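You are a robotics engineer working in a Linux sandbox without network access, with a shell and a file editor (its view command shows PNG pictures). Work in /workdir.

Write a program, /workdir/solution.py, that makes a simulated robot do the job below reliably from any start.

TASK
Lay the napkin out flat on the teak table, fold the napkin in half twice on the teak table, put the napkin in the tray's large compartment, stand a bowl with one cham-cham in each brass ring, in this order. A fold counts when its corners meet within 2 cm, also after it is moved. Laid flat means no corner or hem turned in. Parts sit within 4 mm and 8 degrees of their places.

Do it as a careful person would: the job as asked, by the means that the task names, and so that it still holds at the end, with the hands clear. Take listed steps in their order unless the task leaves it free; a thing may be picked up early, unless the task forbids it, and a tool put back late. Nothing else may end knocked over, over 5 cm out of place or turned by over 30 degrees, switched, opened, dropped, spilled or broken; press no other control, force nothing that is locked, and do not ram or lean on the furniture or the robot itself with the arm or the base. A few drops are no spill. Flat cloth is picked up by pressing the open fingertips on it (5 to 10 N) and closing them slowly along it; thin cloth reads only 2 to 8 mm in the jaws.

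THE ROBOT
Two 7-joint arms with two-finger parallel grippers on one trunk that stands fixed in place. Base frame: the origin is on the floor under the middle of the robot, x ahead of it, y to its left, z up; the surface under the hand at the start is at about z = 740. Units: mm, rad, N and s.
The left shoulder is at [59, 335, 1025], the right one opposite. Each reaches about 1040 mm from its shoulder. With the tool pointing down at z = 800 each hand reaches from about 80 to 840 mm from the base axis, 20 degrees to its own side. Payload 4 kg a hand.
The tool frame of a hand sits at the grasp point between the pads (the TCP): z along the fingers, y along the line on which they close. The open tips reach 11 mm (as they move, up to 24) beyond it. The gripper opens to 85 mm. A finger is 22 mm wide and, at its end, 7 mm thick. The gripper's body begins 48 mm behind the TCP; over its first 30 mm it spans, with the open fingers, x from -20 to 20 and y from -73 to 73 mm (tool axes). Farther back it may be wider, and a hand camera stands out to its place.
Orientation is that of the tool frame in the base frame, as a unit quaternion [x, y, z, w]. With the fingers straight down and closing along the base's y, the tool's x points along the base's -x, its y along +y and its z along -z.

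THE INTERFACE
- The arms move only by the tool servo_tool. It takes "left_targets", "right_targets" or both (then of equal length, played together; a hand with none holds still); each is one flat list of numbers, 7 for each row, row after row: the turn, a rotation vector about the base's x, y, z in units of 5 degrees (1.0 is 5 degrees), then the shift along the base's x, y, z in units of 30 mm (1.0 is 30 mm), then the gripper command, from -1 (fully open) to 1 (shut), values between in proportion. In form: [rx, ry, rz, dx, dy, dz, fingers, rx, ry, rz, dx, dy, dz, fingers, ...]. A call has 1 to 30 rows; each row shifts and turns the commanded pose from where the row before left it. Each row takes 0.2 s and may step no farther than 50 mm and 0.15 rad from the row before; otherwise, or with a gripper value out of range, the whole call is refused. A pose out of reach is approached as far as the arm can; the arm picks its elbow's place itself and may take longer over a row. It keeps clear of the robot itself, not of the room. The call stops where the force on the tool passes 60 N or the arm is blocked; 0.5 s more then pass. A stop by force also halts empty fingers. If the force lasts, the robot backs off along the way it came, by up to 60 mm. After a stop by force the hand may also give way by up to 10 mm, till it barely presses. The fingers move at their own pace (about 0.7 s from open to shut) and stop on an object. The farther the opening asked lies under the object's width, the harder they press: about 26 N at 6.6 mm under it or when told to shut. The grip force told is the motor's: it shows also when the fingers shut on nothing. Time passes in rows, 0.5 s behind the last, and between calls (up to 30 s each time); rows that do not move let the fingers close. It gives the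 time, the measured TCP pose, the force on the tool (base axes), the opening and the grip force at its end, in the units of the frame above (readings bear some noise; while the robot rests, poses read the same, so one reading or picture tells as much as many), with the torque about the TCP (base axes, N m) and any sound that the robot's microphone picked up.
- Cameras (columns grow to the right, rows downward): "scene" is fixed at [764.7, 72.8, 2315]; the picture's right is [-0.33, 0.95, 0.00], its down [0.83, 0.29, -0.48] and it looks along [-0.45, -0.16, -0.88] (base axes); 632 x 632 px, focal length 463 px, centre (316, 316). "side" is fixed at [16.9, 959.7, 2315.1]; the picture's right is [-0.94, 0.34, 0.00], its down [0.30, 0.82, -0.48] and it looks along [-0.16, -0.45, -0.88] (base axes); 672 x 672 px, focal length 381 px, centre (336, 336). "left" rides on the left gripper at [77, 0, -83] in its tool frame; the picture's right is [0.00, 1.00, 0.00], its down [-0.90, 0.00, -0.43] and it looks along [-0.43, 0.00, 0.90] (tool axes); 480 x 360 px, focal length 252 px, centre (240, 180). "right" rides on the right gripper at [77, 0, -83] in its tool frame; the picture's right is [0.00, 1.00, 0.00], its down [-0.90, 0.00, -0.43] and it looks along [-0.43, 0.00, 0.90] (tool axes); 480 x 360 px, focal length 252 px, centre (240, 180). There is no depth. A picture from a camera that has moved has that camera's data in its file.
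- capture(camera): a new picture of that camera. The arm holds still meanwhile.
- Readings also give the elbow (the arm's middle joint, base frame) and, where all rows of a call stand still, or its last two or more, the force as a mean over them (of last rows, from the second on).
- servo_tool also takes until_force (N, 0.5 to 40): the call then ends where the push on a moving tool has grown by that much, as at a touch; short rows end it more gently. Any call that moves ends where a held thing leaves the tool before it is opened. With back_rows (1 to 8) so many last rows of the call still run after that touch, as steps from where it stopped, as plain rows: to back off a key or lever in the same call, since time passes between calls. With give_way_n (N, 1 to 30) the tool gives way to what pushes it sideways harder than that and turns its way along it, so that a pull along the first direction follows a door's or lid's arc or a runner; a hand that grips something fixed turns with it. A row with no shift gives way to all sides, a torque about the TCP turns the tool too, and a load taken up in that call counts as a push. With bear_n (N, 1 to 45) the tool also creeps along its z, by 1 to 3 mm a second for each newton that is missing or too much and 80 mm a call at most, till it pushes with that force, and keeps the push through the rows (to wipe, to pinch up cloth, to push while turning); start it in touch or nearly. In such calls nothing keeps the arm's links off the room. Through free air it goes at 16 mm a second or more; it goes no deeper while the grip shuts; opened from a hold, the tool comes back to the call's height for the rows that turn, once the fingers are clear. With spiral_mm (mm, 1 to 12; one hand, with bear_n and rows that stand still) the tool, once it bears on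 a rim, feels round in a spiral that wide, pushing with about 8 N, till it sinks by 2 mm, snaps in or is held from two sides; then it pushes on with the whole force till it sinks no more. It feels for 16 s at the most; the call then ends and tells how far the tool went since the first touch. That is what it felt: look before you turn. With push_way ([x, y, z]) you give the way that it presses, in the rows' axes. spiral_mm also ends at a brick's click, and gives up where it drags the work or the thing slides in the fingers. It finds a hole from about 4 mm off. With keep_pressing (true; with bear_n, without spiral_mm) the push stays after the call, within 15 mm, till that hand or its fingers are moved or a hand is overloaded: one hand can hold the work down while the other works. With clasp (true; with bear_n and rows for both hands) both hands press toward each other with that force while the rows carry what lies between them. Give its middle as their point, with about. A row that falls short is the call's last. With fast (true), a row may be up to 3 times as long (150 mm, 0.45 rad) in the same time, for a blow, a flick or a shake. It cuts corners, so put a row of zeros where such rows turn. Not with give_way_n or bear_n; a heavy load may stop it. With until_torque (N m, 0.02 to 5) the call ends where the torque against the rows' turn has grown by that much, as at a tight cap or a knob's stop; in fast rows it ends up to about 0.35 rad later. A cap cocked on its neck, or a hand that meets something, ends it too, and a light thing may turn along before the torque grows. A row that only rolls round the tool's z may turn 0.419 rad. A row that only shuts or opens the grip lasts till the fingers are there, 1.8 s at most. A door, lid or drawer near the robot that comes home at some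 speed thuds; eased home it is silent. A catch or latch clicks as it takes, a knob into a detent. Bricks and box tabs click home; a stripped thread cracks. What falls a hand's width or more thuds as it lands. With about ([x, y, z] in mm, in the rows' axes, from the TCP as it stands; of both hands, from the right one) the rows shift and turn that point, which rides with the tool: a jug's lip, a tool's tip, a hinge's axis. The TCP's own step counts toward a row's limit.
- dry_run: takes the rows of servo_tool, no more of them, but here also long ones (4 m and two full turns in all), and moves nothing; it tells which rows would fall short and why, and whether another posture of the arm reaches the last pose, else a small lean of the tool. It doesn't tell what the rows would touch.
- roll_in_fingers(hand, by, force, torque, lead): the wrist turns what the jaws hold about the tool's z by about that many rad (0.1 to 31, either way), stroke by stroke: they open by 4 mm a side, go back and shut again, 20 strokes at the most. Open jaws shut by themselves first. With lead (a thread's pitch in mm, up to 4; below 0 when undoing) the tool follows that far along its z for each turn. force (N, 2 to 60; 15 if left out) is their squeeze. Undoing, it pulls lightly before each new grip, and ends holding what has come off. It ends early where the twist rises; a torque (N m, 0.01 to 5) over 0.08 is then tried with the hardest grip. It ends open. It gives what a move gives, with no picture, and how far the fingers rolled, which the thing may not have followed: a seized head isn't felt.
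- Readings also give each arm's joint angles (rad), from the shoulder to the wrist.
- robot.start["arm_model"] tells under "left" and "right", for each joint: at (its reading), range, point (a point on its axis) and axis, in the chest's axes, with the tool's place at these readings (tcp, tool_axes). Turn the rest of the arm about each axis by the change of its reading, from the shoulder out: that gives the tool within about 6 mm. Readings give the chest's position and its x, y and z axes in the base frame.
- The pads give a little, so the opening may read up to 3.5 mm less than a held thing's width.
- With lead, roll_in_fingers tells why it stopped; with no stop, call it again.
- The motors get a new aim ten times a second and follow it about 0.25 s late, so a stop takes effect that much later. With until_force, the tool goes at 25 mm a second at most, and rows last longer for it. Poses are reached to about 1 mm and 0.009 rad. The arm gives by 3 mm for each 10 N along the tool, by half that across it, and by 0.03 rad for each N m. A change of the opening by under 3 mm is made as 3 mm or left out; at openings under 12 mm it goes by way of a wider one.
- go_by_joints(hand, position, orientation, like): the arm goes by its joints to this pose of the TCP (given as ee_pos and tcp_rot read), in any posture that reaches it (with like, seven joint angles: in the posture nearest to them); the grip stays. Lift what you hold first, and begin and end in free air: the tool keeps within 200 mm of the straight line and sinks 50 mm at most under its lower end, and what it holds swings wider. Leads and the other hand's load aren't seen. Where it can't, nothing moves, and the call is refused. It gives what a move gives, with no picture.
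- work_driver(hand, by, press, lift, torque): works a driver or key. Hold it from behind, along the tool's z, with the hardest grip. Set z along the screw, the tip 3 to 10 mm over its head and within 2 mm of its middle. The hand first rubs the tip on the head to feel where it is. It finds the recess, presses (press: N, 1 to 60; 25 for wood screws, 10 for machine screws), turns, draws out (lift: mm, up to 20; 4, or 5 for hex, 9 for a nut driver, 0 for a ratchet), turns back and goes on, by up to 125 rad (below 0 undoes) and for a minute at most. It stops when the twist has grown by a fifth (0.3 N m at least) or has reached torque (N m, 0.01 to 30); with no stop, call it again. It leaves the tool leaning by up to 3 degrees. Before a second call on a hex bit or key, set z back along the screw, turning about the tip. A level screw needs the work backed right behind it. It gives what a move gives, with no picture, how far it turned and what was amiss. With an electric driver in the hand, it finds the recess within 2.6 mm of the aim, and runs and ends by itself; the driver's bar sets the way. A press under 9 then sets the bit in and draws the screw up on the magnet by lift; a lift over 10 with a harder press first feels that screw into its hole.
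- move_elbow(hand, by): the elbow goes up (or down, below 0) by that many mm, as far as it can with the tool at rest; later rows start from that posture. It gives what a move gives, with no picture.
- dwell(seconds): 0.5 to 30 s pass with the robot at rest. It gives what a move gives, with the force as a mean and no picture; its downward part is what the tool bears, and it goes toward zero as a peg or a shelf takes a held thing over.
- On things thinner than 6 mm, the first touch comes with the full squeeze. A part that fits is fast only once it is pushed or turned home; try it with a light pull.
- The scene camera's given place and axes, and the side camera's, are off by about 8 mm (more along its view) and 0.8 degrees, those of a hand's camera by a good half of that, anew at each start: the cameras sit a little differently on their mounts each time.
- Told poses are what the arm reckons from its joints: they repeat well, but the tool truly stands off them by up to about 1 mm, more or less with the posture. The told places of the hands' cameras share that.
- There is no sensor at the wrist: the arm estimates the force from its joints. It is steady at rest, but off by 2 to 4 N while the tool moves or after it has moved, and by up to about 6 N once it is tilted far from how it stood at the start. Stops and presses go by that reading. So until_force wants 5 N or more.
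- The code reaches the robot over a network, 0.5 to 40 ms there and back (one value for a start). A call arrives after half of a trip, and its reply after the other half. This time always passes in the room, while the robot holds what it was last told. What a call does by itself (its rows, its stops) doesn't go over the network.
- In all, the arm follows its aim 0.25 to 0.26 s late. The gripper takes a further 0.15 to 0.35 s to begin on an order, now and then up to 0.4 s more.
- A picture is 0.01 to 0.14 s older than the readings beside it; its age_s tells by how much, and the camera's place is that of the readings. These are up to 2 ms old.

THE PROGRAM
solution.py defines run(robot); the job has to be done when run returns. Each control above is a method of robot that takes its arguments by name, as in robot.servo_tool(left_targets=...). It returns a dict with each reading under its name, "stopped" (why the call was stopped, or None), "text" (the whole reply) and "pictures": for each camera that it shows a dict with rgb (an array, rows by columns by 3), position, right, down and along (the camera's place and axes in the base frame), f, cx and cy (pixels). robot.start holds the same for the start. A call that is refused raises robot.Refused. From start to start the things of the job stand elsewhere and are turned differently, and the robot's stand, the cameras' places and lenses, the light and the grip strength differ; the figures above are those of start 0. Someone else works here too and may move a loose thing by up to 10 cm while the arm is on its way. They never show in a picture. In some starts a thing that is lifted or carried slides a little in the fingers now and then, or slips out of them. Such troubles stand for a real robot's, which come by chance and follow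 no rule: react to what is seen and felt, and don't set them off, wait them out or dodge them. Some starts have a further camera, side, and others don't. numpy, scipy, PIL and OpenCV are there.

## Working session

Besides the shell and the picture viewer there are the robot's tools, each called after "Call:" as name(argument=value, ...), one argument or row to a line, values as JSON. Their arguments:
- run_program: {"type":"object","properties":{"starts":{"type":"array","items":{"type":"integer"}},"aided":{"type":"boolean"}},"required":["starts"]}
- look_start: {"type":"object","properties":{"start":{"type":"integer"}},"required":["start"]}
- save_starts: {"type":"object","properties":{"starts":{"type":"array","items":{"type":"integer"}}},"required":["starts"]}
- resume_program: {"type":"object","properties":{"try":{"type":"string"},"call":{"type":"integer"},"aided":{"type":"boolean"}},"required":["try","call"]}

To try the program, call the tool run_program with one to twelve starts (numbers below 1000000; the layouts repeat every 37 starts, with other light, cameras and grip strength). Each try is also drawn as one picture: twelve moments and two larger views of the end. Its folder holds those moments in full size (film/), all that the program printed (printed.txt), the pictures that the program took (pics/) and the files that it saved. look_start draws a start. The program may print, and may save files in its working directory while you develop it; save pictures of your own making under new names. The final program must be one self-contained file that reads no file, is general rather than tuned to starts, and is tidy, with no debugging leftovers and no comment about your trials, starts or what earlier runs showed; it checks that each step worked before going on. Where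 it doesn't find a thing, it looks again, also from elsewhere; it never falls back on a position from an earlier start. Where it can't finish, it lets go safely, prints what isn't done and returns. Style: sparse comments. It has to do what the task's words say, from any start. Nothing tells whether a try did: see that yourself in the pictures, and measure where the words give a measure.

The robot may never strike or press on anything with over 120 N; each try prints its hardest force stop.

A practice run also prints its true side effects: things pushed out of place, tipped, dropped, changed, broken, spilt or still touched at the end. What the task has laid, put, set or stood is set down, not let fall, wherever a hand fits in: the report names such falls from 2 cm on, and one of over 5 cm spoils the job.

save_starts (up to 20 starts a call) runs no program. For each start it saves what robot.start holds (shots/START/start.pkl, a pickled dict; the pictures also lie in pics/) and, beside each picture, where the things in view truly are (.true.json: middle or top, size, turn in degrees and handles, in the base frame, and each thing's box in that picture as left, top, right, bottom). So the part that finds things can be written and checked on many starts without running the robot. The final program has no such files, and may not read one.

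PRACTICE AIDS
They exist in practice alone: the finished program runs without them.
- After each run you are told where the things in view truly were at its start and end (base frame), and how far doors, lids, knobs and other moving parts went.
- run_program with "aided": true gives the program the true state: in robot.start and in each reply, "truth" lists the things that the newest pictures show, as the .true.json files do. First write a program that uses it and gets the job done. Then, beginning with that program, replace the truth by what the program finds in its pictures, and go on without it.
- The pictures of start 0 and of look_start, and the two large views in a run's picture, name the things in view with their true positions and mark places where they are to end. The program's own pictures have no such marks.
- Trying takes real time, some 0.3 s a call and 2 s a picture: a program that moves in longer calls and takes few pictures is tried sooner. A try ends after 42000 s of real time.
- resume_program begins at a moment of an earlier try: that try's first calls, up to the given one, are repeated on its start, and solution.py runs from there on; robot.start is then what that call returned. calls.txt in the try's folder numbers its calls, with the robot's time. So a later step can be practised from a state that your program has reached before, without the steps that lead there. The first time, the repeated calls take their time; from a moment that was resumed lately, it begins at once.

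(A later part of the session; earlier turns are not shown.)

```bash
cd /workdir; cat dev/p1.py
```

```text
"""Lay out and fold the napkin, put it in the tray, and serve two bowls of cham-cham."""
import contextlib
import itertools

import cv2
import numpy as np
from scipy import ndimage
from scipy.optimize import minimize
from scipy.spatial.transform import Rotation

TABLE, TABLE_SIZE = 740.0, np.array([580.0, 955.0])
NAPKIN, FIRST_STRIPE = 310.0, 31.0
TRAY_FLOOR, TRAY_RIM, TRAY_SIZE = TABLE + 4, TABLE + 18, (310.0, 210.0)
RING_TOP, RING_INNER, RING_OUTER = TABLE + 8, 36.0, 41.0
BOWL_RADIUS, BOWL_HEIGHT = 37.5, 28.0
PLATE_RADIUS, PLATE_RIM, PLATE_FLOOR = 70.0, TABLE + 16, TABLE + 5
SWEET_LENGTH, SWEET_WIDTH, SWEET_HEIGHT = 46.0, 24.0, 20.0

HANDS = ('left', 'right')
SIDE = {'left': 1, 'right': -1}
OTHER = {'left': 'right', 'right': 'left'}
SHOULDER = {hand: np.array([59.0, 335.0 * side, 1025.0]) for hand, side in SIDE.items()}
CAMERA_AT = np.array([77.0, 0.0, -83.0])
CAMERA_AXES = np.array([[0, 1, 0], [-0.9027, 0, -0.4302], [-0.4302, 0, 0.9027]])
UPPER_ARM, FOREARM, WRIST = 420.8, 314.4, 309.5
DOWN = Rotation.from_quat([0, 1, 0, 0])
OPEN = 85.0
CLEAR, CARRY = TABLE + 100, 38.0
CLOTH, LANE = TABLE + 1.4, 355.0
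BACK, PULL = 0, 25
PULL_TURN, PULL_OUT, LAY_DRAG = 0.5, 20, 55
FOLD_DRAG, FIRST_BIAS, SECOND_BIAS, STOW_IN, STOW_WIDTH = 45, 0, 0, 18, 46


class Trouble(Exception):
    """A step did not work out."""


def norm(v):
    return float(np.linalg.norm(v))


def unit(v):
    return np.asarray(v, float) / (norm(v) + 1e-9)


def heading(v):
    return float(np.degrees(np.arctan2(v[1], v[0])))


def way(degrees):
    return np.array([np.cos(np.radians(degrees)), np.sin(np.radians(degrees))])


def wrapped(degrees):
    return (degrees + 180) % 360 - 180


def left_of(v):
    return np.array([-v[1], v[0]])


# ---------------------------------------------------------------- pictures

def mount_offset(picture):
    """Shift (mm) and roll (rad) of a hand camera on its mount, from the edges of the open pads."""
    edges = [((11, 44, 6), (11, 44, -23.5), (0, 1, 0), 2), ((11, 49.2, -2), (11, 49.2, -23.5), (0, -1, 0), 2),
             ((11, 45, -25.5), (11, 48.2, -25.5), (0, 0, 1), 2), ((11, 43, 8.7), (11, 44, 8.7), (0, 0, 1), 0),
             ((-11, 42.5, 4), (-11, 42.5, -20), (-1, 0, 0), 0), ((7, 42.5, 11.8), (-6, 42.5, 11.8), (0, 0, 1), 0)]
    pairs, channels = [], []
    for (start, end, brighter, channel), side in itertools.product(edges, (1, -1)):
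        line = np.linspace(start, end, 8)
        pairs.append(np.stack([line + 0.5 * np.array(brighter), line - 0.5 * np.array(brighter)]) * (1, side, 1))
        channels += [channel] * 8
    points = (np.concatenate(pairs, 1) - CAMERA_AT) @ CAMERA_AXES.T
    root = np.sqrt(picture['rgb'].astype(np.float32))

    def contrast(image, guesses):
        seen = points - guesses[:, None, None, :3]
        u, v = np.moveaxis(seen[..., :2] / seen[..., 2:] * picture['f'], -1, 0)
        roll = guesses[:, 3, None, None] / 200
        where = [picture['cy'] - 0.5 + v + roll * u, picture['cx'] - 0.5 + u - roll * v, np.broadcast_to(channels, u.shape)]
        level = ndimage.map_coordinates(image, where, order=1)
        return (level[:, 0] - level[:, 1]).mean(1)

    grid = np.mgrid[-11:12, -11:12, -18:19:2, 0:1].reshape(4, -1).T.astype(float)
    best = grid[np.argmax(contrast(cv2.GaussianBlur(root, (0, 0), 1.5), grid))]
    fine = cv2.GaussianBlur(root, (0, 0), 0.8)
    best = minimize(lambda guess: -contrast(fine, guess[None])[0], best, method='Nelder-Mead',
                    options={'initial_simplex': np.vstack([best, best + np.eye(4)]), 'xatol': 0.03, 'fatol': 1e-3}).x
    return best[:3] - (0, 0, 1), best[3] / 200


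class Shot:
    """A picture from a hand camera, with the mount's offset taken out."""

    def __init__(self, picture, offset, past_fingers=False):
        axes = np.array([picture['right'], picture['down'], picture['along']], float)
        self.rgb = picture['rgb'].astype(np.float32)
        self.centre = np.array(picture['position']) + offset[0] @ axes
        self.axes = Rotation.from_rotvec([0, 0, offset[1]]).as_matrix() @ axes
        self.f, self.cx, self.cy = picture['f'], picture['cx'], picture['cy']
        self.past_fingers = past_fingers

    def sample(self, points):
        """The colours at these points, and which of them are in view and clear of the open fingers."""
        seen = (points - self.centre) @ self.axes.T
        u, v = np.moveaxis(seen[..., :2] / np.maximum(seen[..., 2:], 1) * self.f, -1, 0)
        inside = (abs(u) < self.cx - 2) & (abs(v) < self.cy - 2)
        clear = (v < 25 + 0.5 * np.maximum(abs(u) - 135, 0)) | ((abs(u) < 64) & (v < 130)) | self.past_fingers
        colours = cv2.remap(self.rgb, (u + self.cx - 0.5).astype(np.float32), (v + self.cy - 0.5).astype(np.float32),
                            cv2.INTER_CUBIC)
        return np.maximum(colours, 0), inside & clear


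class Plan:
    """The level z seen from straight above, put together from shots. Rows run along x, columns along y."""

    def __init__(self, shots, z, centre, half, scale):
        size = np.broadcast_to(2 * np.asarray(half) / scale, 2).astype(int)
        self.shots, self.scale, self.origin = shots, scale, np.asarray(centre[:2], float) - half
        self.xy = self.origin + scale * np.moveaxis(np.mgrid[:size[0], :size[1]], 0, -1)
        points = np.dstack([self.xy, np.full(size, z)])
        self.rgb, best = np.zeros((*size, 3), np.float32), np.zeros(size)
        for shot in shots:
            colours, clear = shot.sample(points)
            shared = clear & (best > 0)
            if shared.sum() > 500:
                colours *= np.median((self.rgb[shared] + 4) / (colours[shared] + 4), 0)
            steepness = clear * (shot.centre[2] - z) / np.linalg.norm(points - shot.centre, axis=-1)
            self.rgb[steepness > best] = colours[steepness > best]
            best = np.maximum(best, steepness)
        self.seen = best > 0
        level = np.log(self.blur(self.rgb, 1.0) + 4)
        self.red, self.yellow, self.light = level[..., 0] - level[..., 1], level[..., 1] - level[..., 2], level[..., 1]
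        self.woody = np.minimum(self.red, self.yellow)
        self.teal = self.seen & (self.red < -0.3)
        self.brass = self.seen * np.clip((self.yellow - np.maximum(self.red, 0) - 0.1) / 0.3, 0, 1)

    def blur(self, image, mm):
        return cv2.GaussianBlur(image.astype(np.float32), (0, 0), mm / self.scale)

    def disc(self, mm):
        width = 2 * max(1, round(mm / self.scale)) + 1
        return cv2.getStructuringElement(cv2.MORPH_ELLIPSE, (width, width))

    def shape(self, mask, operation, mm):
        return cv2.morphologyEx(mask.astype(np.uint8), operation, self.disc(mm)) > 0

    def within(self, centre, radius):
        return np.linalg.norm(self.xy - centre, axis=-1) < radius

    def at(self, image, points):
        index = (np.asarray(points) - self.origin) / self.scale
        return ndimage.map_coordinates(image.astype(np.float32), np.moveaxis(index, -1, 0), order=1)

    def peaks(self, score, least, apart):
        found, score = [], score.copy()
        while score.max() > least:
            index = np.unravel_index(np.argmax(score), score.shape)
            found.append(self.xy[index])
            score[self.within(self.xy[index], apart)] = least
        return found

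    def ovals(self, length, width, headings=(0,), fill=None):
        """For each heading and centre, how well an oval with these half axes runs along edges and encloses the fill."""
        root = self.blur(np.sqrt(self.rgb), max(0.8, 0.7 * self.scale))
        gx, gy = (np.gradient(root, axis=axis) for axis in (0, 1))
        gain = self.shape(self.seen, cv2.MORPH_ERODE, 3 * self.scale) / ((gx ** 2 + gy ** 2).sum(-1) + 0.25)
        edges = ((gx + 1j * gy) ** 2).sum(-1) * gain
        reach = int(length / self.scale) + 6
        grid = self.scale * np.moveaxis(np.mgrid[-reach:reach + 1, -reach:reach + 1], 0, -1)
        scores = []
        for along in map(way, headings):
            level = np.linalg.norm(grid @ np.array([along / length, left_of(along) / width]).T, axis=-1)
            normal = np.gradient(level, axis=0) + 1j * np.gradient(level, axis=1) + 1e-9
            outside = (level - 1) / abs(normal)
            band = np.exp(-0.5 * outside ** 2)
            turn = band * (normal / abs(normal)) ** 2 / band.sum()
            scores.append(correlate(edges.real, turn.real) + correlate(edges.imag, turn.imag))
            if fill is not None:
                inner, outer = outside < 0, (outside > 0) & (outside < 5)
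                scores[-1] += correlate(fill, inner / inner.sum() - outer / outer.sum())
        return np.array(scores)

    def share(self, mask, radius):
        """For each centre, the share of a disc that the mask covers."""
        return correlate(mask & self.seen, self.disc(radius) / self.disc(radius).sum())


def correlate(image, kernel):
    return cv2.filter2D(image.astype(np.float32), -1, kernel, borderType=cv2.BORDER_CONSTANT)


def largest(mask, weight=None):
    labels, count = ndimage.label(mask)
    if not count:
        return mask
    return labels == 1 + np.argmax(ndimage.sum(mask if weight is None else weight, labels, range(1, count + 1)))


def find_table(plan):
    """Lower and upper corner of the teak top: the box of its size that holds the most light wood."""
    wood = plan.seen & (plan.woody > 0.2)
    if wood.sum() * plan.scale ** 2 < 40000:
        return None
    wood &= plan.light > np.percentile(plan.light[wood], 70) - 0.65
    wood &= plan.woody > 0.5 * np.median(plan.woody[wood])
    score = ndimage.uniform_filter(wood - 0.3 * plan.seen, np.round(TABLE_SIZE / plan.scale).astype(int), mode='constant')
    return plan.xy[score > score.max() - 0.001].mean(0) + np.outer((-0.5, 0.5), TABLE_SIZE)


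def find_tray(plan, allowed):
    """Lower and upper corner of the tray's rim. Its floor may be white with glare, so the walls have to do."""
    walls = plan.shape(plan.seen & allowed & (plan.red < -0.25), cv2.MORPH_OPEN, 1.5)
    tray = walls & largest(plan.shape(walls, cv2.MORPH_DILATE, 9))
    if not tray.any() or abs(np.ptp(plan.xy[tray], axis=0) - TRAY_SIZE).max() > 18:
        return None
    return np.array([plan.xy[tray].min(0), plan.xy[tray].max(0)])


def find_rings(plan):
    reach = int((RING_OUTER + 6) / plan.scale)
    radius = plan.scale * np.hypot(*np.mgrid[-reach:reach + 1, -reach:reach + 1])
    ring = (radius > RING_INNER) & (radius < RING_OUTER)
    around = (abs(radius - RING_INNER + 3) < 2) | (abs(radius - RING_OUTER - 3) < 2)
    score = correlate(plan.blur(plan.brass, 0.8), ring / ring.sum() - around / around.sum())
    return plan.peaks(score, 0.25, 2 * RING_OUTER)


def find_dishes(plan, radius, allowed=True):
    """Centres of round grey or white dishes, the clearest first. An empty ring in glare is none."""
    grey = plan.share((plan.red < 0.3) & ~plan.teal & (plan.light > 3), radius - 4)
    around = plan.share(plan.brass > 0.5, 45) - 0.44 * plan.share(plan.brass > 0.5, 30)
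    wood = plan.share(plan.red > 0.3, radius + 25)
    return [centre for centre in plan.peaks(plan.ovals(radius, radius)[0] * (grey > 0.4) * allowed, 0.4, 1.7 * radius)
            if plan.at(grey, [centre]) > 0.6 and plan.at((around < 0.1) | (wood > 0.3), [centre])]


def find_sweets(plan, allowed=True):
    """Centre and heading of each cham-cham, the clearest first."""
    headings = np.arange(0, 180, 6)
    cream = np.clip((plan.yellow - plan.red) / 0.2, 0, 1.2) * (plan.red < 0.36) * ~plan.teal
    scores = plan.ovals(SWEET_LENGTH / 2, SWEET_WIDTH / 2, headings, cream)
    best = scores.max(0) * (plan.share(cream > 0.4, 8) > 0.7) * allowed
    return [(centre, headings[np.argmax([plan.at(score, [centre])[0] for score in scores])])
            for centre in plan.peaks(best, 0.85, SWEET_WIDTH - 2)]


class Corner:
    """A tip of the napkin's outline: its place, the ways its two edges leave it, and how like a true corner it is."""

    def __init__(self, index, place, ahead, back):
        self.index, self.place, self.ahead, self.back = index, place, ahead, back
        self.inward = unit(left_of(ahead) - left_of(back))
        self.angle = float(np.degrees(np.arccos(np.clip(ahead @ back, -1, 1))))
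        self.square = self.pattern = 0.0

    @property
    def clean(self):
        return self.square > 0.78 and self.pattern > 0.62


class Cloth:
    """The napkin as it lies in a plan."""

    def __init__(self, plan, allowed):
        self.plan = plan
        pale = plan.seen & allowed & (plan.red > -0.2) & (plan.light > 2.6)
        pink = plan.red - plan.yellow
        stripes = pale & (pink > 0.05) & (plan.woody < 0.35)
        pink = np.maximum(pink - plan.blur(pink, 9), 0)
        stripes &= pink > 0.13
        core = largest(plan.shape(pale & (plan.woody < 0.3), cv2.MORPH_OPEN, 4), stripes)
        if (core & stripes).sum() * plan.scale ** 2 < 300:
            raise Trouble('the napkin is not in view')
        white = np.median(plan.woody[core])
        self.mask = self.grow(plan.shape(stripes & core, cv2.MORPH_DILATE, 5) & (plan.woody < white + 0.08), ~pale, white)
        self.pink = plan.blur(np.minimum(pink, 0.14) * self.mask, 1.5)
        self.area = self.mask.sum() * plan.scale ** 2
        self.centre = plan.xy[self.mask].mean(0)
        self.whole = not (plan.shape(self.mask, cv2.MORPH_DILATE, 4) & ~np.pad(plan.seen[1:-1, 1:-1], 1)).any()
        self.outline = self.trace()
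        self.corners = self.find_corners()

    def grow(self, seeds, barred, white):
        """Floods from the stripes and from plain wood, so that glare beside the cloth goes to the wood."""
        plan = self.plan
        markers = np.where(barred | plan.shape(plan.woody > white + 0.24, cv2.MORPH_ERODE, 2), 1, 2 * seeds)
        relief = np.dstack([250 * plan.woody + 60, 70 * np.log(plan.blur(plan.rgb[..., 2], 1) + 4) - 150, 0 * plan.woody])
        flooded = cv2.watershed(np.clip(relief, 0, 255).astype(np.uint8), markers.astype(np.int32))
        mask = plan.blur(np.select([flooded == 2, flooded < 0], [1, 0.5]), 1.2) > 0.5
        return ndimage.binary_fill_holes(largest(plan.shape(mask, cv2.MORPH_OPEN, 2), seeds))

    def trace(self):
        """The outline, counterclockwise, a point for each millimetre."""
        contour = max(cv2.findContours(self.mask.astype(np.uint8), cv2.RETR_EXTERNAL, cv2.CHAIN_APPROX_NONE)[0], key=len)
        points = self.plan.origin + self.plan.scale * contour[:, 0, ::-1]
        if cv2.contourArea(points.astype(np.float32), oriented=True) < 0:
            points = points[::-1]
        points = ndimage.gaussian_filter1d(points, 1.0, axis=0, mode='wrap')
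        run = np.r_[0, np.cumsum(np.linalg.norm(np.diff(points, axis=0), axis=1))]
        return np.column_stack([np.interp(np.arange(0, run[-1]), run, column) for column in points.T])

    def find_corners(self):
        outline = self.outline
        ahead, back = np.roll(outline, -14, 0) - outline, np.roll(outline, 14, 0) - outline
        inner = np.degrees(np.arctan2(back[:, 1], back[:, 0]) - np.arctan2(ahead[:, 1], ahead[:, 0])) % 360
        corners = []
        for index in np.flatnonzero((inner < 140) & (inner == ndimage.minimum_filter1d(inner, 25, mode='wrap'))):
            arms = [np.take(outline, index + sign * np.arange(5, 26), 0, mode='wrap') for sign in (1, -1)]
            ways = [unit(arm[10:].mean(0) - arm[:11].mean(0)) for arm in arms]
            normals = np.array([left_of(w) for w in ways])
            place = np.linalg.lstsq(normals, [n @ arm.mean(0) for n, arm in zip(normals, arms)], rcond=None)[0]
            corner = Corner(index, place if norm(place - outline[index]) < 7 else outline[index], *ways)
            self.judge(corner)
            corners.append(corner)
        return corners

    def judge(self, corner):
        """Compares the outline with a right angle, and the stripes with those of a true corner."""
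        sides = np.array([way(heading(corner.inward) + turn) for turn in (-45, 45)])
        grid = np.moveaxis(np.mgrid[-13:28:2, -13:28:2], 0, -1)
        cloth, quadrant = self.plan.at(self.mask, corner.place + grid @ sides), (grid > 0).all(-1)
        weight = np.exp(-np.linalg.norm(grid, axis=-1) / 15)
        corner.square = 1 - (weight * abs(cloth - quadrant)).sum() / (weight * quadrant).sum()
        sides = np.array([way(heading(corner.inward) + turn * np.clip(corner.angle, 76, 104)) for turn in (-0.5, 0.5)])
        grid = np.moveaxis(np.mgrid[4:52:2, 4:52:2], 0, -1)
        seen = (self.plan.at(self.pink, corner.place + grid @ sides) + 1e-6 * grid[..., 0]).ravel()
        corner.pattern = max(np.corrcoef(seen, np.exp(-0.5 * ((grid - stripes) / 4) ** 2).sum(-1).ravel())[0, 1]
                             for stripes in itertools.product(FIRST_STRIPE + np.array([-4, -1, 2, 5]), repeat=2))

    def quadrangle(self):
        """The corners near right, far right, far left and near left, by lines fitted to the sides."""
        box = cv2.boxPoints(cv2.minAreaRect(self.outline.astype(np.float32)))
        if cv2.contourArea(box, oriented=True) < 0:
            box = box[::-1]
        box = np.roll(box, -np.argmax((np.roll(box, -1, 0) - box)[:, 0] / np.linalg.norm(np.roll(box, -1, 0) - box, axis=1)), 0)
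        sides = np.roll(box, -1, 0) - box
        gaps = np.array([(self.outline - start) @ left_of(unit(side)) for start, side in zip(box, sides)])
        lines = []
        for k in range(4):
            points = self.outline[np.argmin(gaps, 0) == k]
            line = cv2.fitLine(points.astype(np.float32), cv2.DIST_HUBER, 0, 0.01, 0.01).ravel()
            lines.append((left_of(line[:2]), left_of(line[:2]) @ line[2:]))
        return np.array([np.linalg.lstsq([lines[k - 1][0], lines[k][0]], [lines[k - 1][1], lines[k][1]], rcond=None)[0]
                         for k in range(4)])

    def skew(self):
        corners = self.quadrangle()
        return heading(corners[1:3].sum(0) - corners[::3].sum(0))

    def lies_flat(self):
        corners = self.quadrangle()
        sides = np.linalg.norm(np.roll(corners, -1, 0) - corners, axis=1)
        cut = max(np.linalg.norm(self.outline - corner, axis=1).min() for corner in corners)
        return self.whole and abs(sides - NAPKIN - 3).max() < 12 and cut < 9 and self.area > 0.96 * NAPKIN ** 2
```

```bash
cd /workdir; cat dev/p3.py; cat dev/cl.py dev/caps.py dev/vt.py
```

```text
# ---------------------------------------------------------------- the table

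class Scene:
    """What was last seen on the teak table."""

    def __init__(self, arms):
        self.arms = arms
        self.table = self.tray = self.plate = self.napkin = None
        self.bowls, self.shots, self.serving = [], [], False

    def look_pair(self, centre, spread, distance):
        self.arms.travel({hand: view(hand, np.array([centre[0], centre[1] + spread * side, TABLE]), distance, 90 * side)
                          for hand, side in SIDE.items()})
        return [self.arms.look(hand) for hand in HANDS]

    def look_at(self, hand, at, distance, yaw=None):
        """A plan of the level of this point, from a camera above it."""
        if yaw is None:
            yaw = nearest(yaws(hand, at, self.arms.pose[hand][3], 10), self.arms.pose[hand][3])
        self.arms.travel({hand: view(hand, at, distance, yaw)})
        return Plan([self.arms.look(hand)], at[2], at, 0.5 * distance, distance / 300)

    def look_wide(self, centre):
        self.shots += self.look_pair((np.clip(centre[0] - 60, 450, 640), np.clip(centre[1], -280, 330)), 300, 500)

    def find_top(self):
        """Looks down from above the table's middle, as far as that is known, until the middle stays where it is."""
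        first = [Shot(self.arms.robot.start['pictures'][hand], self.arms.offsets[hand]) for hand in HANDS]
        aim = None
        for blind in ((600, 0), (600, -250), (600, 300), (450, 0)):
            self.table = find_table(Plan(self.shots + first, TABLE, (600, 0), (500, 900), 4))
            centre = blind if self.table is None else self.table.mean(0)
            if aim is not None and norm(np.subtract(centre, aim)) < 90:
                return
            aim = centre
            self.look_wide(aim)
        if self.table is None:
            raise Trouble('the teak table cannot be found')

    def survey(self):
        self.shots = []
        for shift in ((0, 0), (-120, 50), (120, -50)):
            if self.table is None:
                self.find_top()
            else:
                self.look_wide(self.table.mean(0) + shift)
            near = self.table.mean(0) - (70, 0) + shift if self.napkin is None or any(shift) else self.napkin
            self.shots += self.look_pair(near, 95, 340)
            missing = self.take_stock()
            if not missing:
                return
        raise Trouble(f'{missing} cannot be found')

    def take_stock(self):
        """Finds the things in the survey's shots; tells what is missing."""
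        area = self.table.mean(0), (self.table[1] - self.table[0]) / 2 + 30, 1.5
        plan = Plan(self.shots, TRAY_RIM, *area)
        tray, plates = find_tray(plan, inside(self.table, plan.xy, 20)), find_dishes(plan, PLATE_RADIUS, inside(self.table, plan.xy, 30))
        if tray is None or not plates:
            return 'the tray' if plates else 'the plate'
        self.tray, self.plate = tray, plates[0]
        plan = Plan(self.shots, TABLE + BOWL_HEIGHT, *area)
        bowls = find_dishes(plan, BOWL_RADIUS, inside(self.table, plan.xy, 15) & ~plan.within(self.plate, 90))
        bowls = [bowl for bowl in bowls if self.serving or not inside(tray, bowl)]
        if len(bowls) < 2:
            return 'a bowl'
        self.bowls = bowls[:2]
        plan = Plan(self.shots, CLOTH, *area)
        try:
            self.napkin = Cloth(plan, self.off_dishes(plan)).centre
        except Trouble:
            return 'the napkin'

    def dishes(self):
        return [(self.plate, PLATE_RADIUS)] + [(bowl, BOWL_RADIUS) for bowl in self.bowls]

    def off_dishes(self, plan):
        return np.all([inside(self.table, plan.xy, -20)] + [~plan.within(c, radius + 6) for c, radius in self.dishes()], 0)

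    def look_at_napkin(self, shots=None):
        for distance in (340, 340, 440, 520):
            shots = shots or self.look_pair(self.napkin, 0.28 * distance, distance)
            plan = Plan(shots, CLOTH, self.napkin, 260, 1.0)
            cloth = Cloth(plan, self.off_dishes(plan))
            self.napkin, shots = cloth.centre, None
            if cloth.whole:
                break
        return cloth

    def floor(self, xy):
        if inside(self.tray, xy):
            return TRAY_FLOOR
        return PLATE_FLOOR if norm(xy - self.plate) < PLATE_RADIUS - 10 else TABLE

    def free_spot(self, bowl, hands, near, leftmost=-np.inf):
        """The free place nearest to a point where these hands can stand and take this bowl."""
        spots = np.mgrid[tuple(slice(low + 65, high - 65, 10) for low, high in self.table.T)].reshape(2, -1).T
        good = ~inside(self.tray, spots, -70) & (spots[:, 1] > leftmost)
        others = [dish for dish in self.dishes() if norm(dish[0] - bowl) > 30]
        for centre, radius in others + ([] if inside(self.tray, self.napkin) else [(self.napkin, 130)]):
            good &= np.linalg.norm(spots - centre, axis=1) > radius + BOWL_RADIUS + 25
        for hand in hands:
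            good &= abs(np.linalg.norm(spots - SHOULDER[hand][:2], axis=1) - 485) < 205
        if not good.any():
            raise Trouble('there is no free place for a bowl')
        return nearest(spots[good], near)


def inside(box, xy, margin=0):
    return ((xy > box[0] + margin) & (xy < box[1] - margin)).all(-1)


def nearer_hand(xy):
    return 'left' if xy[1] > 0 else 'right'


# ---------------------------------------------------------------- bowls and sweets

class Server:
    """Moves the dishes and the cham-chams."""

    def __init__(self, scene):
        self.scene, self.arms = scene, scene.arms
        self.rings, self.taken_from = [], {}

    def find_bowl(self, hand, index, yaw=None):
        """Looks into a bowl and notes its place; tells how many cham-chams it holds."""
        bowls = self.scene.bowls
        for distance in (210, 380, 210):
            rim = self.scene.floor(bowls[index]) + BOWL_HEIGHT
            plan = self.scene.look_at(hand, np.append(bowls[index], rim), distance, yaw)
            found = find_dishes(plan, BOWL_RADIUS, ~plan.within(bowls[1 - index], 50) & ~plan.within(self.scene.plate, 70))
            if found:
                moved, bowls[index] = norm(found[0] - bowls[index]), found[0]
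                if moved < 25 and distance < 300:
                    plan = Plan(plan.shots, rim - 14, found[0], 60, 0.8)
                    return len(find_sweets(plan, plan.within(found[0], 19)))
        raise Trouble('a bowl is not where it was')

    def find_loose_sweet(self):
        """The hand for a cham-cham that is in no bowl, its centre and its heading."""
        scene = self.scene

        def loose(plan):
            allowed = [inside(scene.table, plan.xy)] + [~plan.within(bowl, BOWL_RADIUS + 8) for bowl in scene.bowls]
            return find_sweets(plan, np.all(allowed, 0))

        def places():
            yield scene.plate
            scene.survey()
            plan = Plan(scene.shots, TABLE + 12, scene.table.mean(0), (scene.table[1] - scene.table[0]) / 2, 1.5)
            yield from (centre for centre, _ in loose(plan))
            yield from (scene.plate, *scene.bowls, (scene.plate + np.mean(scene.bowls, 0)) / 2)

        for place in places():
            hand = nearer_hand(place + (0, 100))
            for distance in (270, 190, 190):
                found = loose(scene.look_at(hand, np.append(place, scene.floor(place) + SWEET_HEIGHT / 2), distance))
                if not found:
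                    break
                centre, along = min(found, key=lambda sweet: norm(sweet[0] - place))
                if distance < 200 and norm(centre - place) < 15:
                    return hand, centre, along
                place = centre
        raise Trouble('no loose cham-cham can be found')

    def take(self, hand, grip, squeezed, thickness):
        """Comes down round a thing, grips it and lifts it just clear of the dishes."""
        arms = self.arms
        above = leaned(hand, changed(grip, z=TABLE + 65))
        arms.move({hand: above}, {hand: changed(grip, z=grip[2] + 22), 'step': 22}, {hand: grip, 'step': 11})
        self.taken_from[hand] = grip
        arms.move({hand: changed(grip, width=squeezed), 'rows': 3}, rest=2)
        if abs(arms.width(hand) - thickness) > 4:
            raise Trouble('the grip missed')
        lift = TABLE + CARRY - self.scene.floor(grip[:2])
        arms.move({hand: changed(grip, z=grip[2] + lift, width=squeezed), 'step': 14})

    def carry(self, hand, to):
        arms = self.arms
        thickness = arms.width(hand)
        arms.move(*(dict(leg, step=32) for leg in arms.route(arms.pose, {hand: to})), rest=2)
        if arms.width(hand) < thickness - 2:
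            raise Trouble('a thing has slipped out')

    def set_down(self, hand, at):
        held = self.arms.pose[hand][6]
        self.arms.move({hand: changed(at, z=at[2] + 7, width=held), 'step': 14},
                       {hand: changed(at, width=held), 'step': 4}, rest=2)
        self.taken_from.pop(hand, None)
        self.arms.move({hand: at, 'rows': 3}, {}, {hand: changed(at, z=at[2] + 30), 'step': 15})

    def put_back(self):
        """Returns whatever a hand still holds to where it came from."""
        for hand, grip in list(self.taken_from.items()):
            del self.taken_from[hand]
            held = self.arms.pose[hand]
            if self.arms.width(hand) > held[6] + 1.5:
                height = grip[2] + TABLE + CARRY - self.scene.floor(grip[:2])
                self.arms.move({hand: changed(held, z=height), 'step': 14})
                self.carry(hand, changed(grip, z=height, width=held[6]))
                self.set_down(hand, grip)

    def fill(self, index):
        """Sees to it that a bowl holds a cham-cham."""
        scene, arms = self.scene, self.arms
        if self.find_bowl(nearer_hand(scene.bowls[index]), index):
            return
        hand, centre, along = self.find_loose_sweet()
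        bowl = scene.bowls[index]
        yaw = nearest(yaws(hand, centre, along, 180), arms.pose[hand][3])
        grip = leaned(hand, pose(centre, scene.floor(centre) + 5, yaw, 40), most=16)
        arms.travel({hand: changed(grip, z=CLEAR)})
        self.take(hand, grip, SWEET_WIDTH - 3, SWEET_WIDTH)
        yaw = nearest(yaws(hand, bowl, yaw, 10), yaw)
        self.carry(hand, leaned(hand, changed(arms.pose[hand], bowl + 45 * way(yaw) - centre) + (0, 0, 0, yaw - grip[3], 0, 0, 0)))
        plan = Plan([arms.look(hand)], scene.floor(bowl) + BOWL_HEIGHT, bowl, 90, 0.8)
        found = find_dishes(plan, BOWL_RADIUS, plan.within(bowl, 40))
        if not found:
            raise Trouble('a bowl is not where it was')
        scene.bowls[index] = found[0]
        down = leaned(hand, pose(found[0], scene.floor(bowl) + 9.5, yaw, 34), most=16)
        self.carry(hand, changed(down, z=arms.pose[hand][2], width=arms.pose[hand][6]))
        self.set_down(hand, down)
        if not self.find_bowl(hand, index):
            raise Trouble('the cham-cham is not in the bowl')

    def bowl_grips(self, hand, index, goal):
        """Poses for taking a bowl and for standing it at the goal, leaning alike so that it stays level."""
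        scene = self.scene
        others = [dish for k, dish in enumerate(scene.dishes()) if k != index + 1]

        def options(place, lean):
            for yaw in yaws(hand, place, 0, 15):
                grip = pose(place, scene.floor(place) + 15, yaw, OPEN, lean * way(yaw))
                fingers = [place + side * 46 * way(yaw + 90) for side in (1, -1)]
                free = all(norm(finger - centre) > radius + 13 for finger in fingers for centre, radius in others)
                across = not inside(scene.tray, place) or abs(way(yaw)[0]) > 0.6
                if free and across and reaches(hand, grip) and reaches(hand, changed(grip, z=grip[2] + CARRY)):
                    yield grip

        for lean in sorted(range(-15, 16, 3), key=abs):
            pairs = list(itertools.product(options(scene.bowls[index], lean), options(goal, lean)))
            if pairs:
                return min(pairs, key=lambda pair: abs(pair[0][3] - pair[1][3]) + 0.3 * abs(pair[1][3] - 160 * SIDE[hand]))

    def move_bowl(self, hand, index, goal, ring=None):
        scene, arms = self.scene, self.arms
        grips = self.bowl_grips(hand, index, goal)
        if grips:
            sweets = self.find_bowl(hand, index, grips[0][3])
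            grips = self.bowl_grips(hand, index, goal)
        if not grips:
            raise Trouble('a bowl cannot be gripped')
        grip, down = grips
        arms.travel({hand: changed(grip, z=CLEAR)})
        self.take(hand, grip, 68, 2 * BOWL_RADIUS)
        held = changed(down, z=arms.pose[hand][2], width=68)
        if ring is not None:
            self.carry(hand, leaned(hand, changed(held, 50 * way(held[3]))))
            found = find_rings(Plan([arms.look(hand)], RING_TOP, goal, 85, 0.5))
            if not found or norm(nearest(found, goal) - goal) > 30:
                raise Trouble('a ring is not where it was')
            goal = self.rings[ring] = nearest(found, goal)
        self.carry(hand, changed(held, goal - held[:2]))
        plan = Plan([arms.look(hand, past_fingers=True)], TABLE + CARRY + BOWL_HEIGHT, goal, 60, 0.5)
        seen = plan.peaks(plan.ovals(BOWL_RADIUS, BOWL_RADIUS)[0] * plan.within(goal, 16), 0.3, 50)
        slide = ((seen[0] - goal) @ way(held[3])) * way(held[3]) if seen else 0
        self.set_down(hand, changed(down, goal - slide - down[:2]))
        scene.bowls[index] = goal
        if self.find_bowl(hand, index, down[3]) < sweets:
            raise Trouble('a cham-cham has left its bowl')

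    def find_places(self):
        """Notes the rings; one that a bowl hides is taken to be where it was, unless the tray has moved."""
        scene = self.scene
        middle = np.array([scene.tray[0, 0] + 55, scene.tray[:, 1].mean(), RING_TOP])
        hand = nearer_hand(middle)
        for yaw in (90, 270, 180):
            self.arms.travel({hand: view(hand, middle, 300, yaw * SIDE[hand])})
            rings = find_rings(Plan([self.arms.look(hand)], RING_TOP, middle, (110, 130), 0.6))
            for bowl in scene.bowls:
                if inside(scene.tray, bowl) and all(norm(bowl - ring) > 50 for ring in rings):
                    rings.append(nearest([ring for ring in self.rings if norm(ring - bowl) < 25] or [bowl], bowl))
            if len(rings) == 2:
                self.rings = sorted(rings, key=lambda ring: ring[1])
                return
        raise Trouble('the rings cannot be found')

    def stand(self, index, ring):
        """Takes a bowl to a ring, by way of the table where no hand reaches both, until it sits in its middle."""
        scene = self.scene
        for _ in range(4):
            bowl, goal = scene.bowls[index], self.rings[ring]
            hands = [hand for hand in (nearer_hand(goal), OTHER[nearer_hand(goal)]) if self.bowl_grips(hand, index, goal)]
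            if not hands:
                self.move_bowl(nearer_hand(bowl), index, scene.free_spot(bowl, HANDS, (bowl + goal) / 2))
                continue
            self.move_bowl(hands[0], index, goal, ring)
            if norm(scene.bowls[index] - self.rings[ring]) < 3.2:
                return
        raise Trouble('a bowl does not sit in its ring')

    def serve(self):
        scene = self.scene
        scene.survey()
        for index in (0, 1):
            self.fill(index)
        self.find_places()
        scene.serving = True
        order = min(((0, 1), (1, 0)), key=lambda order: sum(
            np.sqrt(norm(scene.bowls[index] - ring)) for index, ring in zip(order, self.rings)))
        for ring, index in enumerate(order):
            if norm(scene.bowls[index] - self.rings[ring]) > 3.2:
                self.stand(index, ring)
        for ring, index in enumerate(order):
            sweets = self.find_bowl(nearer_hand(self.rings[ring]), index)
            if sweets != 1 or norm(scene.bowls[index] - self.rings[ring]) > 6:
                raise Trouble('a ring is not served')

    def push_plate(self, by):
        """Slides the plate to the left with shut fingers."""
        hand = 'left'
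        plan = self.scene.look_at(hand, np.append(self.scene.plate, PLATE_RIM), 300, 180)
        found = find_dishes(plan, PLATE_RADIUS)
        if not found or norm(found[0] - self.scene.plate) > 15:
            raise Trouble('the plate is not where it was')
        start = leaned(hand, pose(found[0] - (0, PLATE_RADIUS + 17), TABLE + 7, 180, 0))
        end = leaned(hand, changed(start, (0, by + 9)))
        self.arms.travel({hand: changed(start, z=CLEAR)})
        self.arms.move({hand: changed(start, z=TABLE + 35)}, {hand: start, 'step': 14}, {hand: end, 'step': 5}, {},
                       {hand: changed(end, (0, -8)), 'step': 8})
        self.scene.plate = found[0] + (0, by)
import sys,glob,pickle,cv2,numpy as np
sys.path.insert(0,'/workdir/dev')
from caps import sheet,label
cols,size=int(sys.argv[1]),int(sys.argv[2]);ims=[]
for r in sys.argv[3:]:
    fs=sorted(glob.glob(r+'/cloth_*.pkl')) if not r.endswith('.pkl') else [r]
    row=[]
    for f in fs[:cols] if not r.endswith('.pkl') else fs:
        d=pickle.load(open(f,'rb'));im=d['rgb'].astype('f');im=np.ascontiguousarray((255*np.clip(im/np.percentile(im,99),0,1)**.8).astype('u1'))
        px=lambda p:tuple(int(round(v)) for v in (np.array(p[:2])-d['origin'])[::-1])
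        for p,s,t in d['corners']:
            cv2.circle(im,px(p),4,(0,255,0) if s>.85 and t>.5 else (255,255,0),-1)
            cv2.putText(im,f'{s*100:.0f}/{t*100:.0f}',px(p+[-8,-25]),0,.55,(0,0,0),3);cv2.putText(im,f'{s*100:.0f}/{t*100:.0f}',px(p+[-8,-25]),0,.55,(255,255,255),1)
        if d['truth']:
            for q in d['truth'][0]['own_corners']: cv2.circle(im,px(q),8,(255,0,255),2)
        im=im[40:-40,40:-40]
        row.append(label(cv2.resize(im,(size,size),interpolation=cv2.INTER_AREA),f.split('start')[1].split('/')[0]+' '+f[-6:-4]+' '+d['after']+(' %.2f'%d['truth'][0]['lies_open'] if d['truth'] else '')))
    ims+=row+([np.zeros((size,size,3),'u1')]*(cols-len(row)) if not r.endswith('.pkl') else [])
sheet(ims,cols)
import sys,pickle,glob,os,cv2,numpy as np
def load(f):
    d=pickle.load(open(f,'rb'));h=os.path.basename(f).split('_')[2].split('.')[0];return d,h,d['pictures'][h]
def sheet(ims,cols,out='dev/t.png'):
    H=max(i.shape[0] for i in ims);W=max(i.shape[1] for i in ims);o=[]
    for i in ims:
        if i.ndim==2:i=np.dstack([i]*3)
        c=np.zeros((H,W,3),np.uint8);c[:i.shape[0],:i.shape[1]]=i;o.append(c)
    while len(o)%cols:o.append(np.zeros_like(o[0]))
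    cv2.imwrite(out,np.vstack([np.hstack(o[i:i+cols]) for i in range(0,len(o),cols)])[...,::-1])
def label(im,t):
    im=np.ascontiguousarray(im).copy();cv2.putText(im,t,(3,14),0,.5,(255,255,0),1);return im
if __name__=='__main__':
    cols,sc=int(sys.argv[1]),float(sys.argv[2]);ims=[]
    for f in sys.argv[3:]:
        d,h,p=load(f);im=cv2.resize(p['rgb'],None,fx=sc,fy=sc,interpolation=cv2.INTER_AREA if sc<1 else cv2.INTER_CUBIC)
        ims.append(label(im,f.split('start')[1].split('/')[0]+' '+os.path.basename(f)[4:-4]))
    sheet(ims,cols)
import sys,glob,pickle,os,time
sys.path.insert(0,'/workdir/dev')
from caps import *
exec(open('/workdir/dev/p1.py').read())
np.set_printoptions(precision=1,suppress=True)
_O={}
def offs(s):
    if s not in _O:
        f=f'/workdir/dev/off/{s}.pkl'
        if not os.path.exists(f):
            os.makedirs('/workdir/dev/off',exist_ok=True)
            d=pickle.load(open(f'/workdir/shots/{s}/start.pkl','rb'));pickle.dump({h:mount_offset(d['pictures'][h]) for h in HANDS},open(f,'wb'))
        _O[s]=pickle.load(open(f,'rb'))
    return _O[s]
def shot(f):
    d,h,p=load(f)
    o=d['offsets'] if 'offsets' in d else offs(int(f.split('start')[1].split('/')[0]))
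    T={}
    for t in d.get('truth',[]):T.setdefault(t['name'],[]).append(t)
    return Shot(p,o[h]),T
def px(plan,p): return tuple(int(round(v)) for v in ((np.array(p[:2])-plan.origin)/plan.scale)[::-1])
def img(plan): return np.ascontiguousarray((255*np.clip(plan.rgb/max(np.percentile(plan.rgb,99),1),0,1)**.8).astype('u1'))
def draw(c,T=None):
    im=img(c.plan)
    for p in c.outline[::3]: cv2.circle(im,px(c.plan,p),0,(0,255,255),-1)
    for k in c.corners:
        u=px(c.plan,k.place);cv2.circle(im,u,3,(0,255,0) if k.clean else (255,255,0),-1)
        cv2.putText(im,f'{k.square*100:.0f}/{k.pattern*100:.0f}',px(c.plan,k.place-16*k.inward+[4,-18]),0,.4,(255,255,255),1)
    if T and 'napkin' in T:
        for q in T['napkin'][0]['own_corners']: cv2.circle(im,px(c.plan,q),5,(255,0,255),1)
    return im
class Fake:
    def __init__(s,d): s.rgb=d['rgb'].astype(np.float32); s.centre=np.array([0,0,1e6])
    def sample(s,p): return s.rgb.copy(), s.rgb.sum(-1)>0
def replay(f):
    d=pickle.load(open(f,'rb'));plan=Plan([Fake(d)],CLOTH,d['origin']+260,260,1.)
    return Cloth(plan,np.ones(plan.seen.shape,bool)),d
```

```bash
cd /workdir; ls runs | tail -12; python3 dev/cl.py 9 210 runs/020_start22 runs/020_start50 runs/020_start3 runs/020_start6 runs/020_start8 runs/020_start27; for s in 22 50 3; do echo == $s; grep "= TRUE \[\|tips\|TROUBLE\|> fold\|> stow" runs/020_start$s/log.txt | cut -c1-200; done
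```

```text
019_start40
019_start44
019_start46
019_start58
019_start62
019_start7
020_start22
020_start27
020_start3
020_start50
020_start6
020_start8
== 22
= TRUE [[774, -157, 741], [722, -62, 740], [677, -6, 741], [586, -186, 748]] 0.24 818.0 meet [108, 72, 202, 190, 179, 184]
= TRUE [[774, -145, 741], [760, -78, 741], [660, -12, 741], [557, -290, 741]] 0.37 792.0 meet [68, 120, 296, 261, 175, 294]
tips [array([663.2, -11.8]), array([ 555.3, -294.1])] 14
= TRUE [[543, -326, 741], [559, -53, 740], [780, -21, 744], [777, -305, 743]] 0.72 772.0 meet [273, 223, 284, 235, 386, 333]
tips [array([536.2, -45.5]), array([ 542.6, -327.6])] 28
= TRUE [[472, -312, 741], [461, -21, 762], [717, 46, 749], [774, -253, 741]] 0.9 765.0 meet [292, 265, 304, 308, 434, 390]
tips [array([441.5, -25.7]), array([ 470.9, -312.9])] 0
= TRUE [[476, -331, 741], [484, -28, 747], [752, 9, 749], [785, -296, 741]] 0.95 757.0 meet [303, 271, 307, 311, 438, 403]
tips [array([487., -13.]), array([ 474.6, -332.5])] 14
= TRUE [[482, -319, 741], [476, -34, 748], [716, 44, 751], [781, -254, 741]] 0.89 760.0 meet [285, 252, 305, 306, 432, 376]
> fold_first
= TRUE [[734, -344, 754], [747, -48, 741], [709, -3, 753], [741, -311, 742]] 0.54 758.0 meet [297, 60, 310, 36, 342, 263]
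> fold_second
= TRUE [[617, -284, 742], [673, -91, 741], [721, -151, 746], [713, -199, 741]] 0.26 788.0 meet [201, 77, 49, 128, 169, 115]
> stow
= TRUE [[597, -324, 748], [609, -339, 759], [705, -395, 756], [689, -409, 745]] 0.27 782.0 meet [22, 111, 24, 125, 129, 107]
== 50
= TRUE [[704, 241, 741], [688, 343, 740], [637, 405, 741], [510, 240, 741]] 0.3 817.0 meet [103, 80, 208, 194, 177, 206]
= TRUE [[702, 262, 741], [714, 323, 741], [610, 448, 741], [482, 165, 741]] 0.46 787.0 meet [62, 163, 311, 240, 208, 281]
tips [array([609.8, 450. ]), array([484.5, 163.5])] 28
= TRUE [[486, 132, 741], [517, 440, 751], [728, 433, 743], [728, 123, 741]] 0.81 772.0 meet [310, 211, 310, 242, 386, 381]
tips [array([512.5, 442.3]), array([487.7, 131.5])] 0
= TRUE [[439, 125, 741], [424, 421, 745], [727, 458, 741], [744, 144, 741]] 0.94 755.0 meet [296, 305, 314, 306, 440, 423]
tips [array([419.4, 419.7]), array([440.4, 122.4])] 14
= TRUE [[421, 126, 741], [418, 421, 744], [728, 421, 741], [698, 107, 741]] 0.91 756.0 meet [295, 310, 315, 278, 426, 421]
tips [array([415.4, 423.8]), array([421.7, 125.9])] 28
= TRUE [[416, 117, 741], [400, 412, 750], [698, 445, 741], [705, 132, 741]] 0.93 755.0 meet [296, 300, 313, 289, 433, 414]
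> fold_first
= TRUE [[703, 123, 741], [693, 431, 741], [661, 446, 741], [676, 131, 742]] 0.54 760.0 meet [308, 35, 315, 28, 326, 300]
> fold_second
= TRUE [[728, 299, 741], [714, 301, 741], [700, 296, 750], [703, 286, 741]] 0.28 776.0 meet [14, 17, 14, 28, 30, 19]
> stow
= TRUE [[727, 71, 745], [715, 67, 746], [719, 30, 750], [700, 60, 745]] 0.28 766.0 meet [13, 37, 36, 29, 42, 17]
== 3
= TRUE [[482, 33, 741], [439, 132, 742], [392, 205, 741], [290, 13, 741]] 0.26 819.0 meet [108, 87, 217, 193, 194, 191]
= TRUE [[487, 34, 744], [479, 112, 741], [360, 144, 753], [270, -149, 741]] 0.42 794.0 meet [78, 124, 307, 284, 168, 334]
tips [array([359. , 149.8]), array([ 272.3, -151. ])] 0
= TRUE [[390, -177, 741], [405, 132, 741], [608, 130, 742], [600, -175, 744]] 0.77 769.0 meet [309, 203, 305, 210, 377, 364]
tips [array([403.5, 132.7]), array([ 391.7, -177. ])] 14
= TRUE [[311, -179, 741], [296, 138, 741], [553, 186, 747], [621, -114, 741]] 0.92 757.0 meet [317, 262, 308, 317, 438, 411]
tips [array([294.2, 137.7]), array([ 312.9, -179.5])] 28
= TRUE [[311, -177, 744], [304, 137, 745], [560, 142, 746], [563, -170, 741]] 0.81 754.0 meet [314, 256, 312, 252, 405, 402]
tips [array([300.2, 141.3]), array([ 312.2, -179.7])] 0
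= TRUE [[338, -174, 741], [297, 130, 741], [545, 203, 746], [636, -95, 741]] 0.9 756.0 meet [307, 259, 312, 308, 430, 407]
> fold_first
= TRUE [[490, -194, 741], [484, 108, 741], [464, 148, 744], [506, -160, 743]] 0.53 758.0 meet [302, 45, 311, 38, 343, 269]
> fold_second
= TRUE [[393, -144, 741], [467, 92, 741], [484, 7, 769], [503, -14, 754]] 0.32 776.0 meet [247, 91, 32, 171, 179, 113]
> stow
= TRUE [[368, -192, 741], [437, -138, 741], [508, -295, 752], [477, -268, 744]] 0.33 783.0 meet [88, 173, 42, 133, 174, 136]
```

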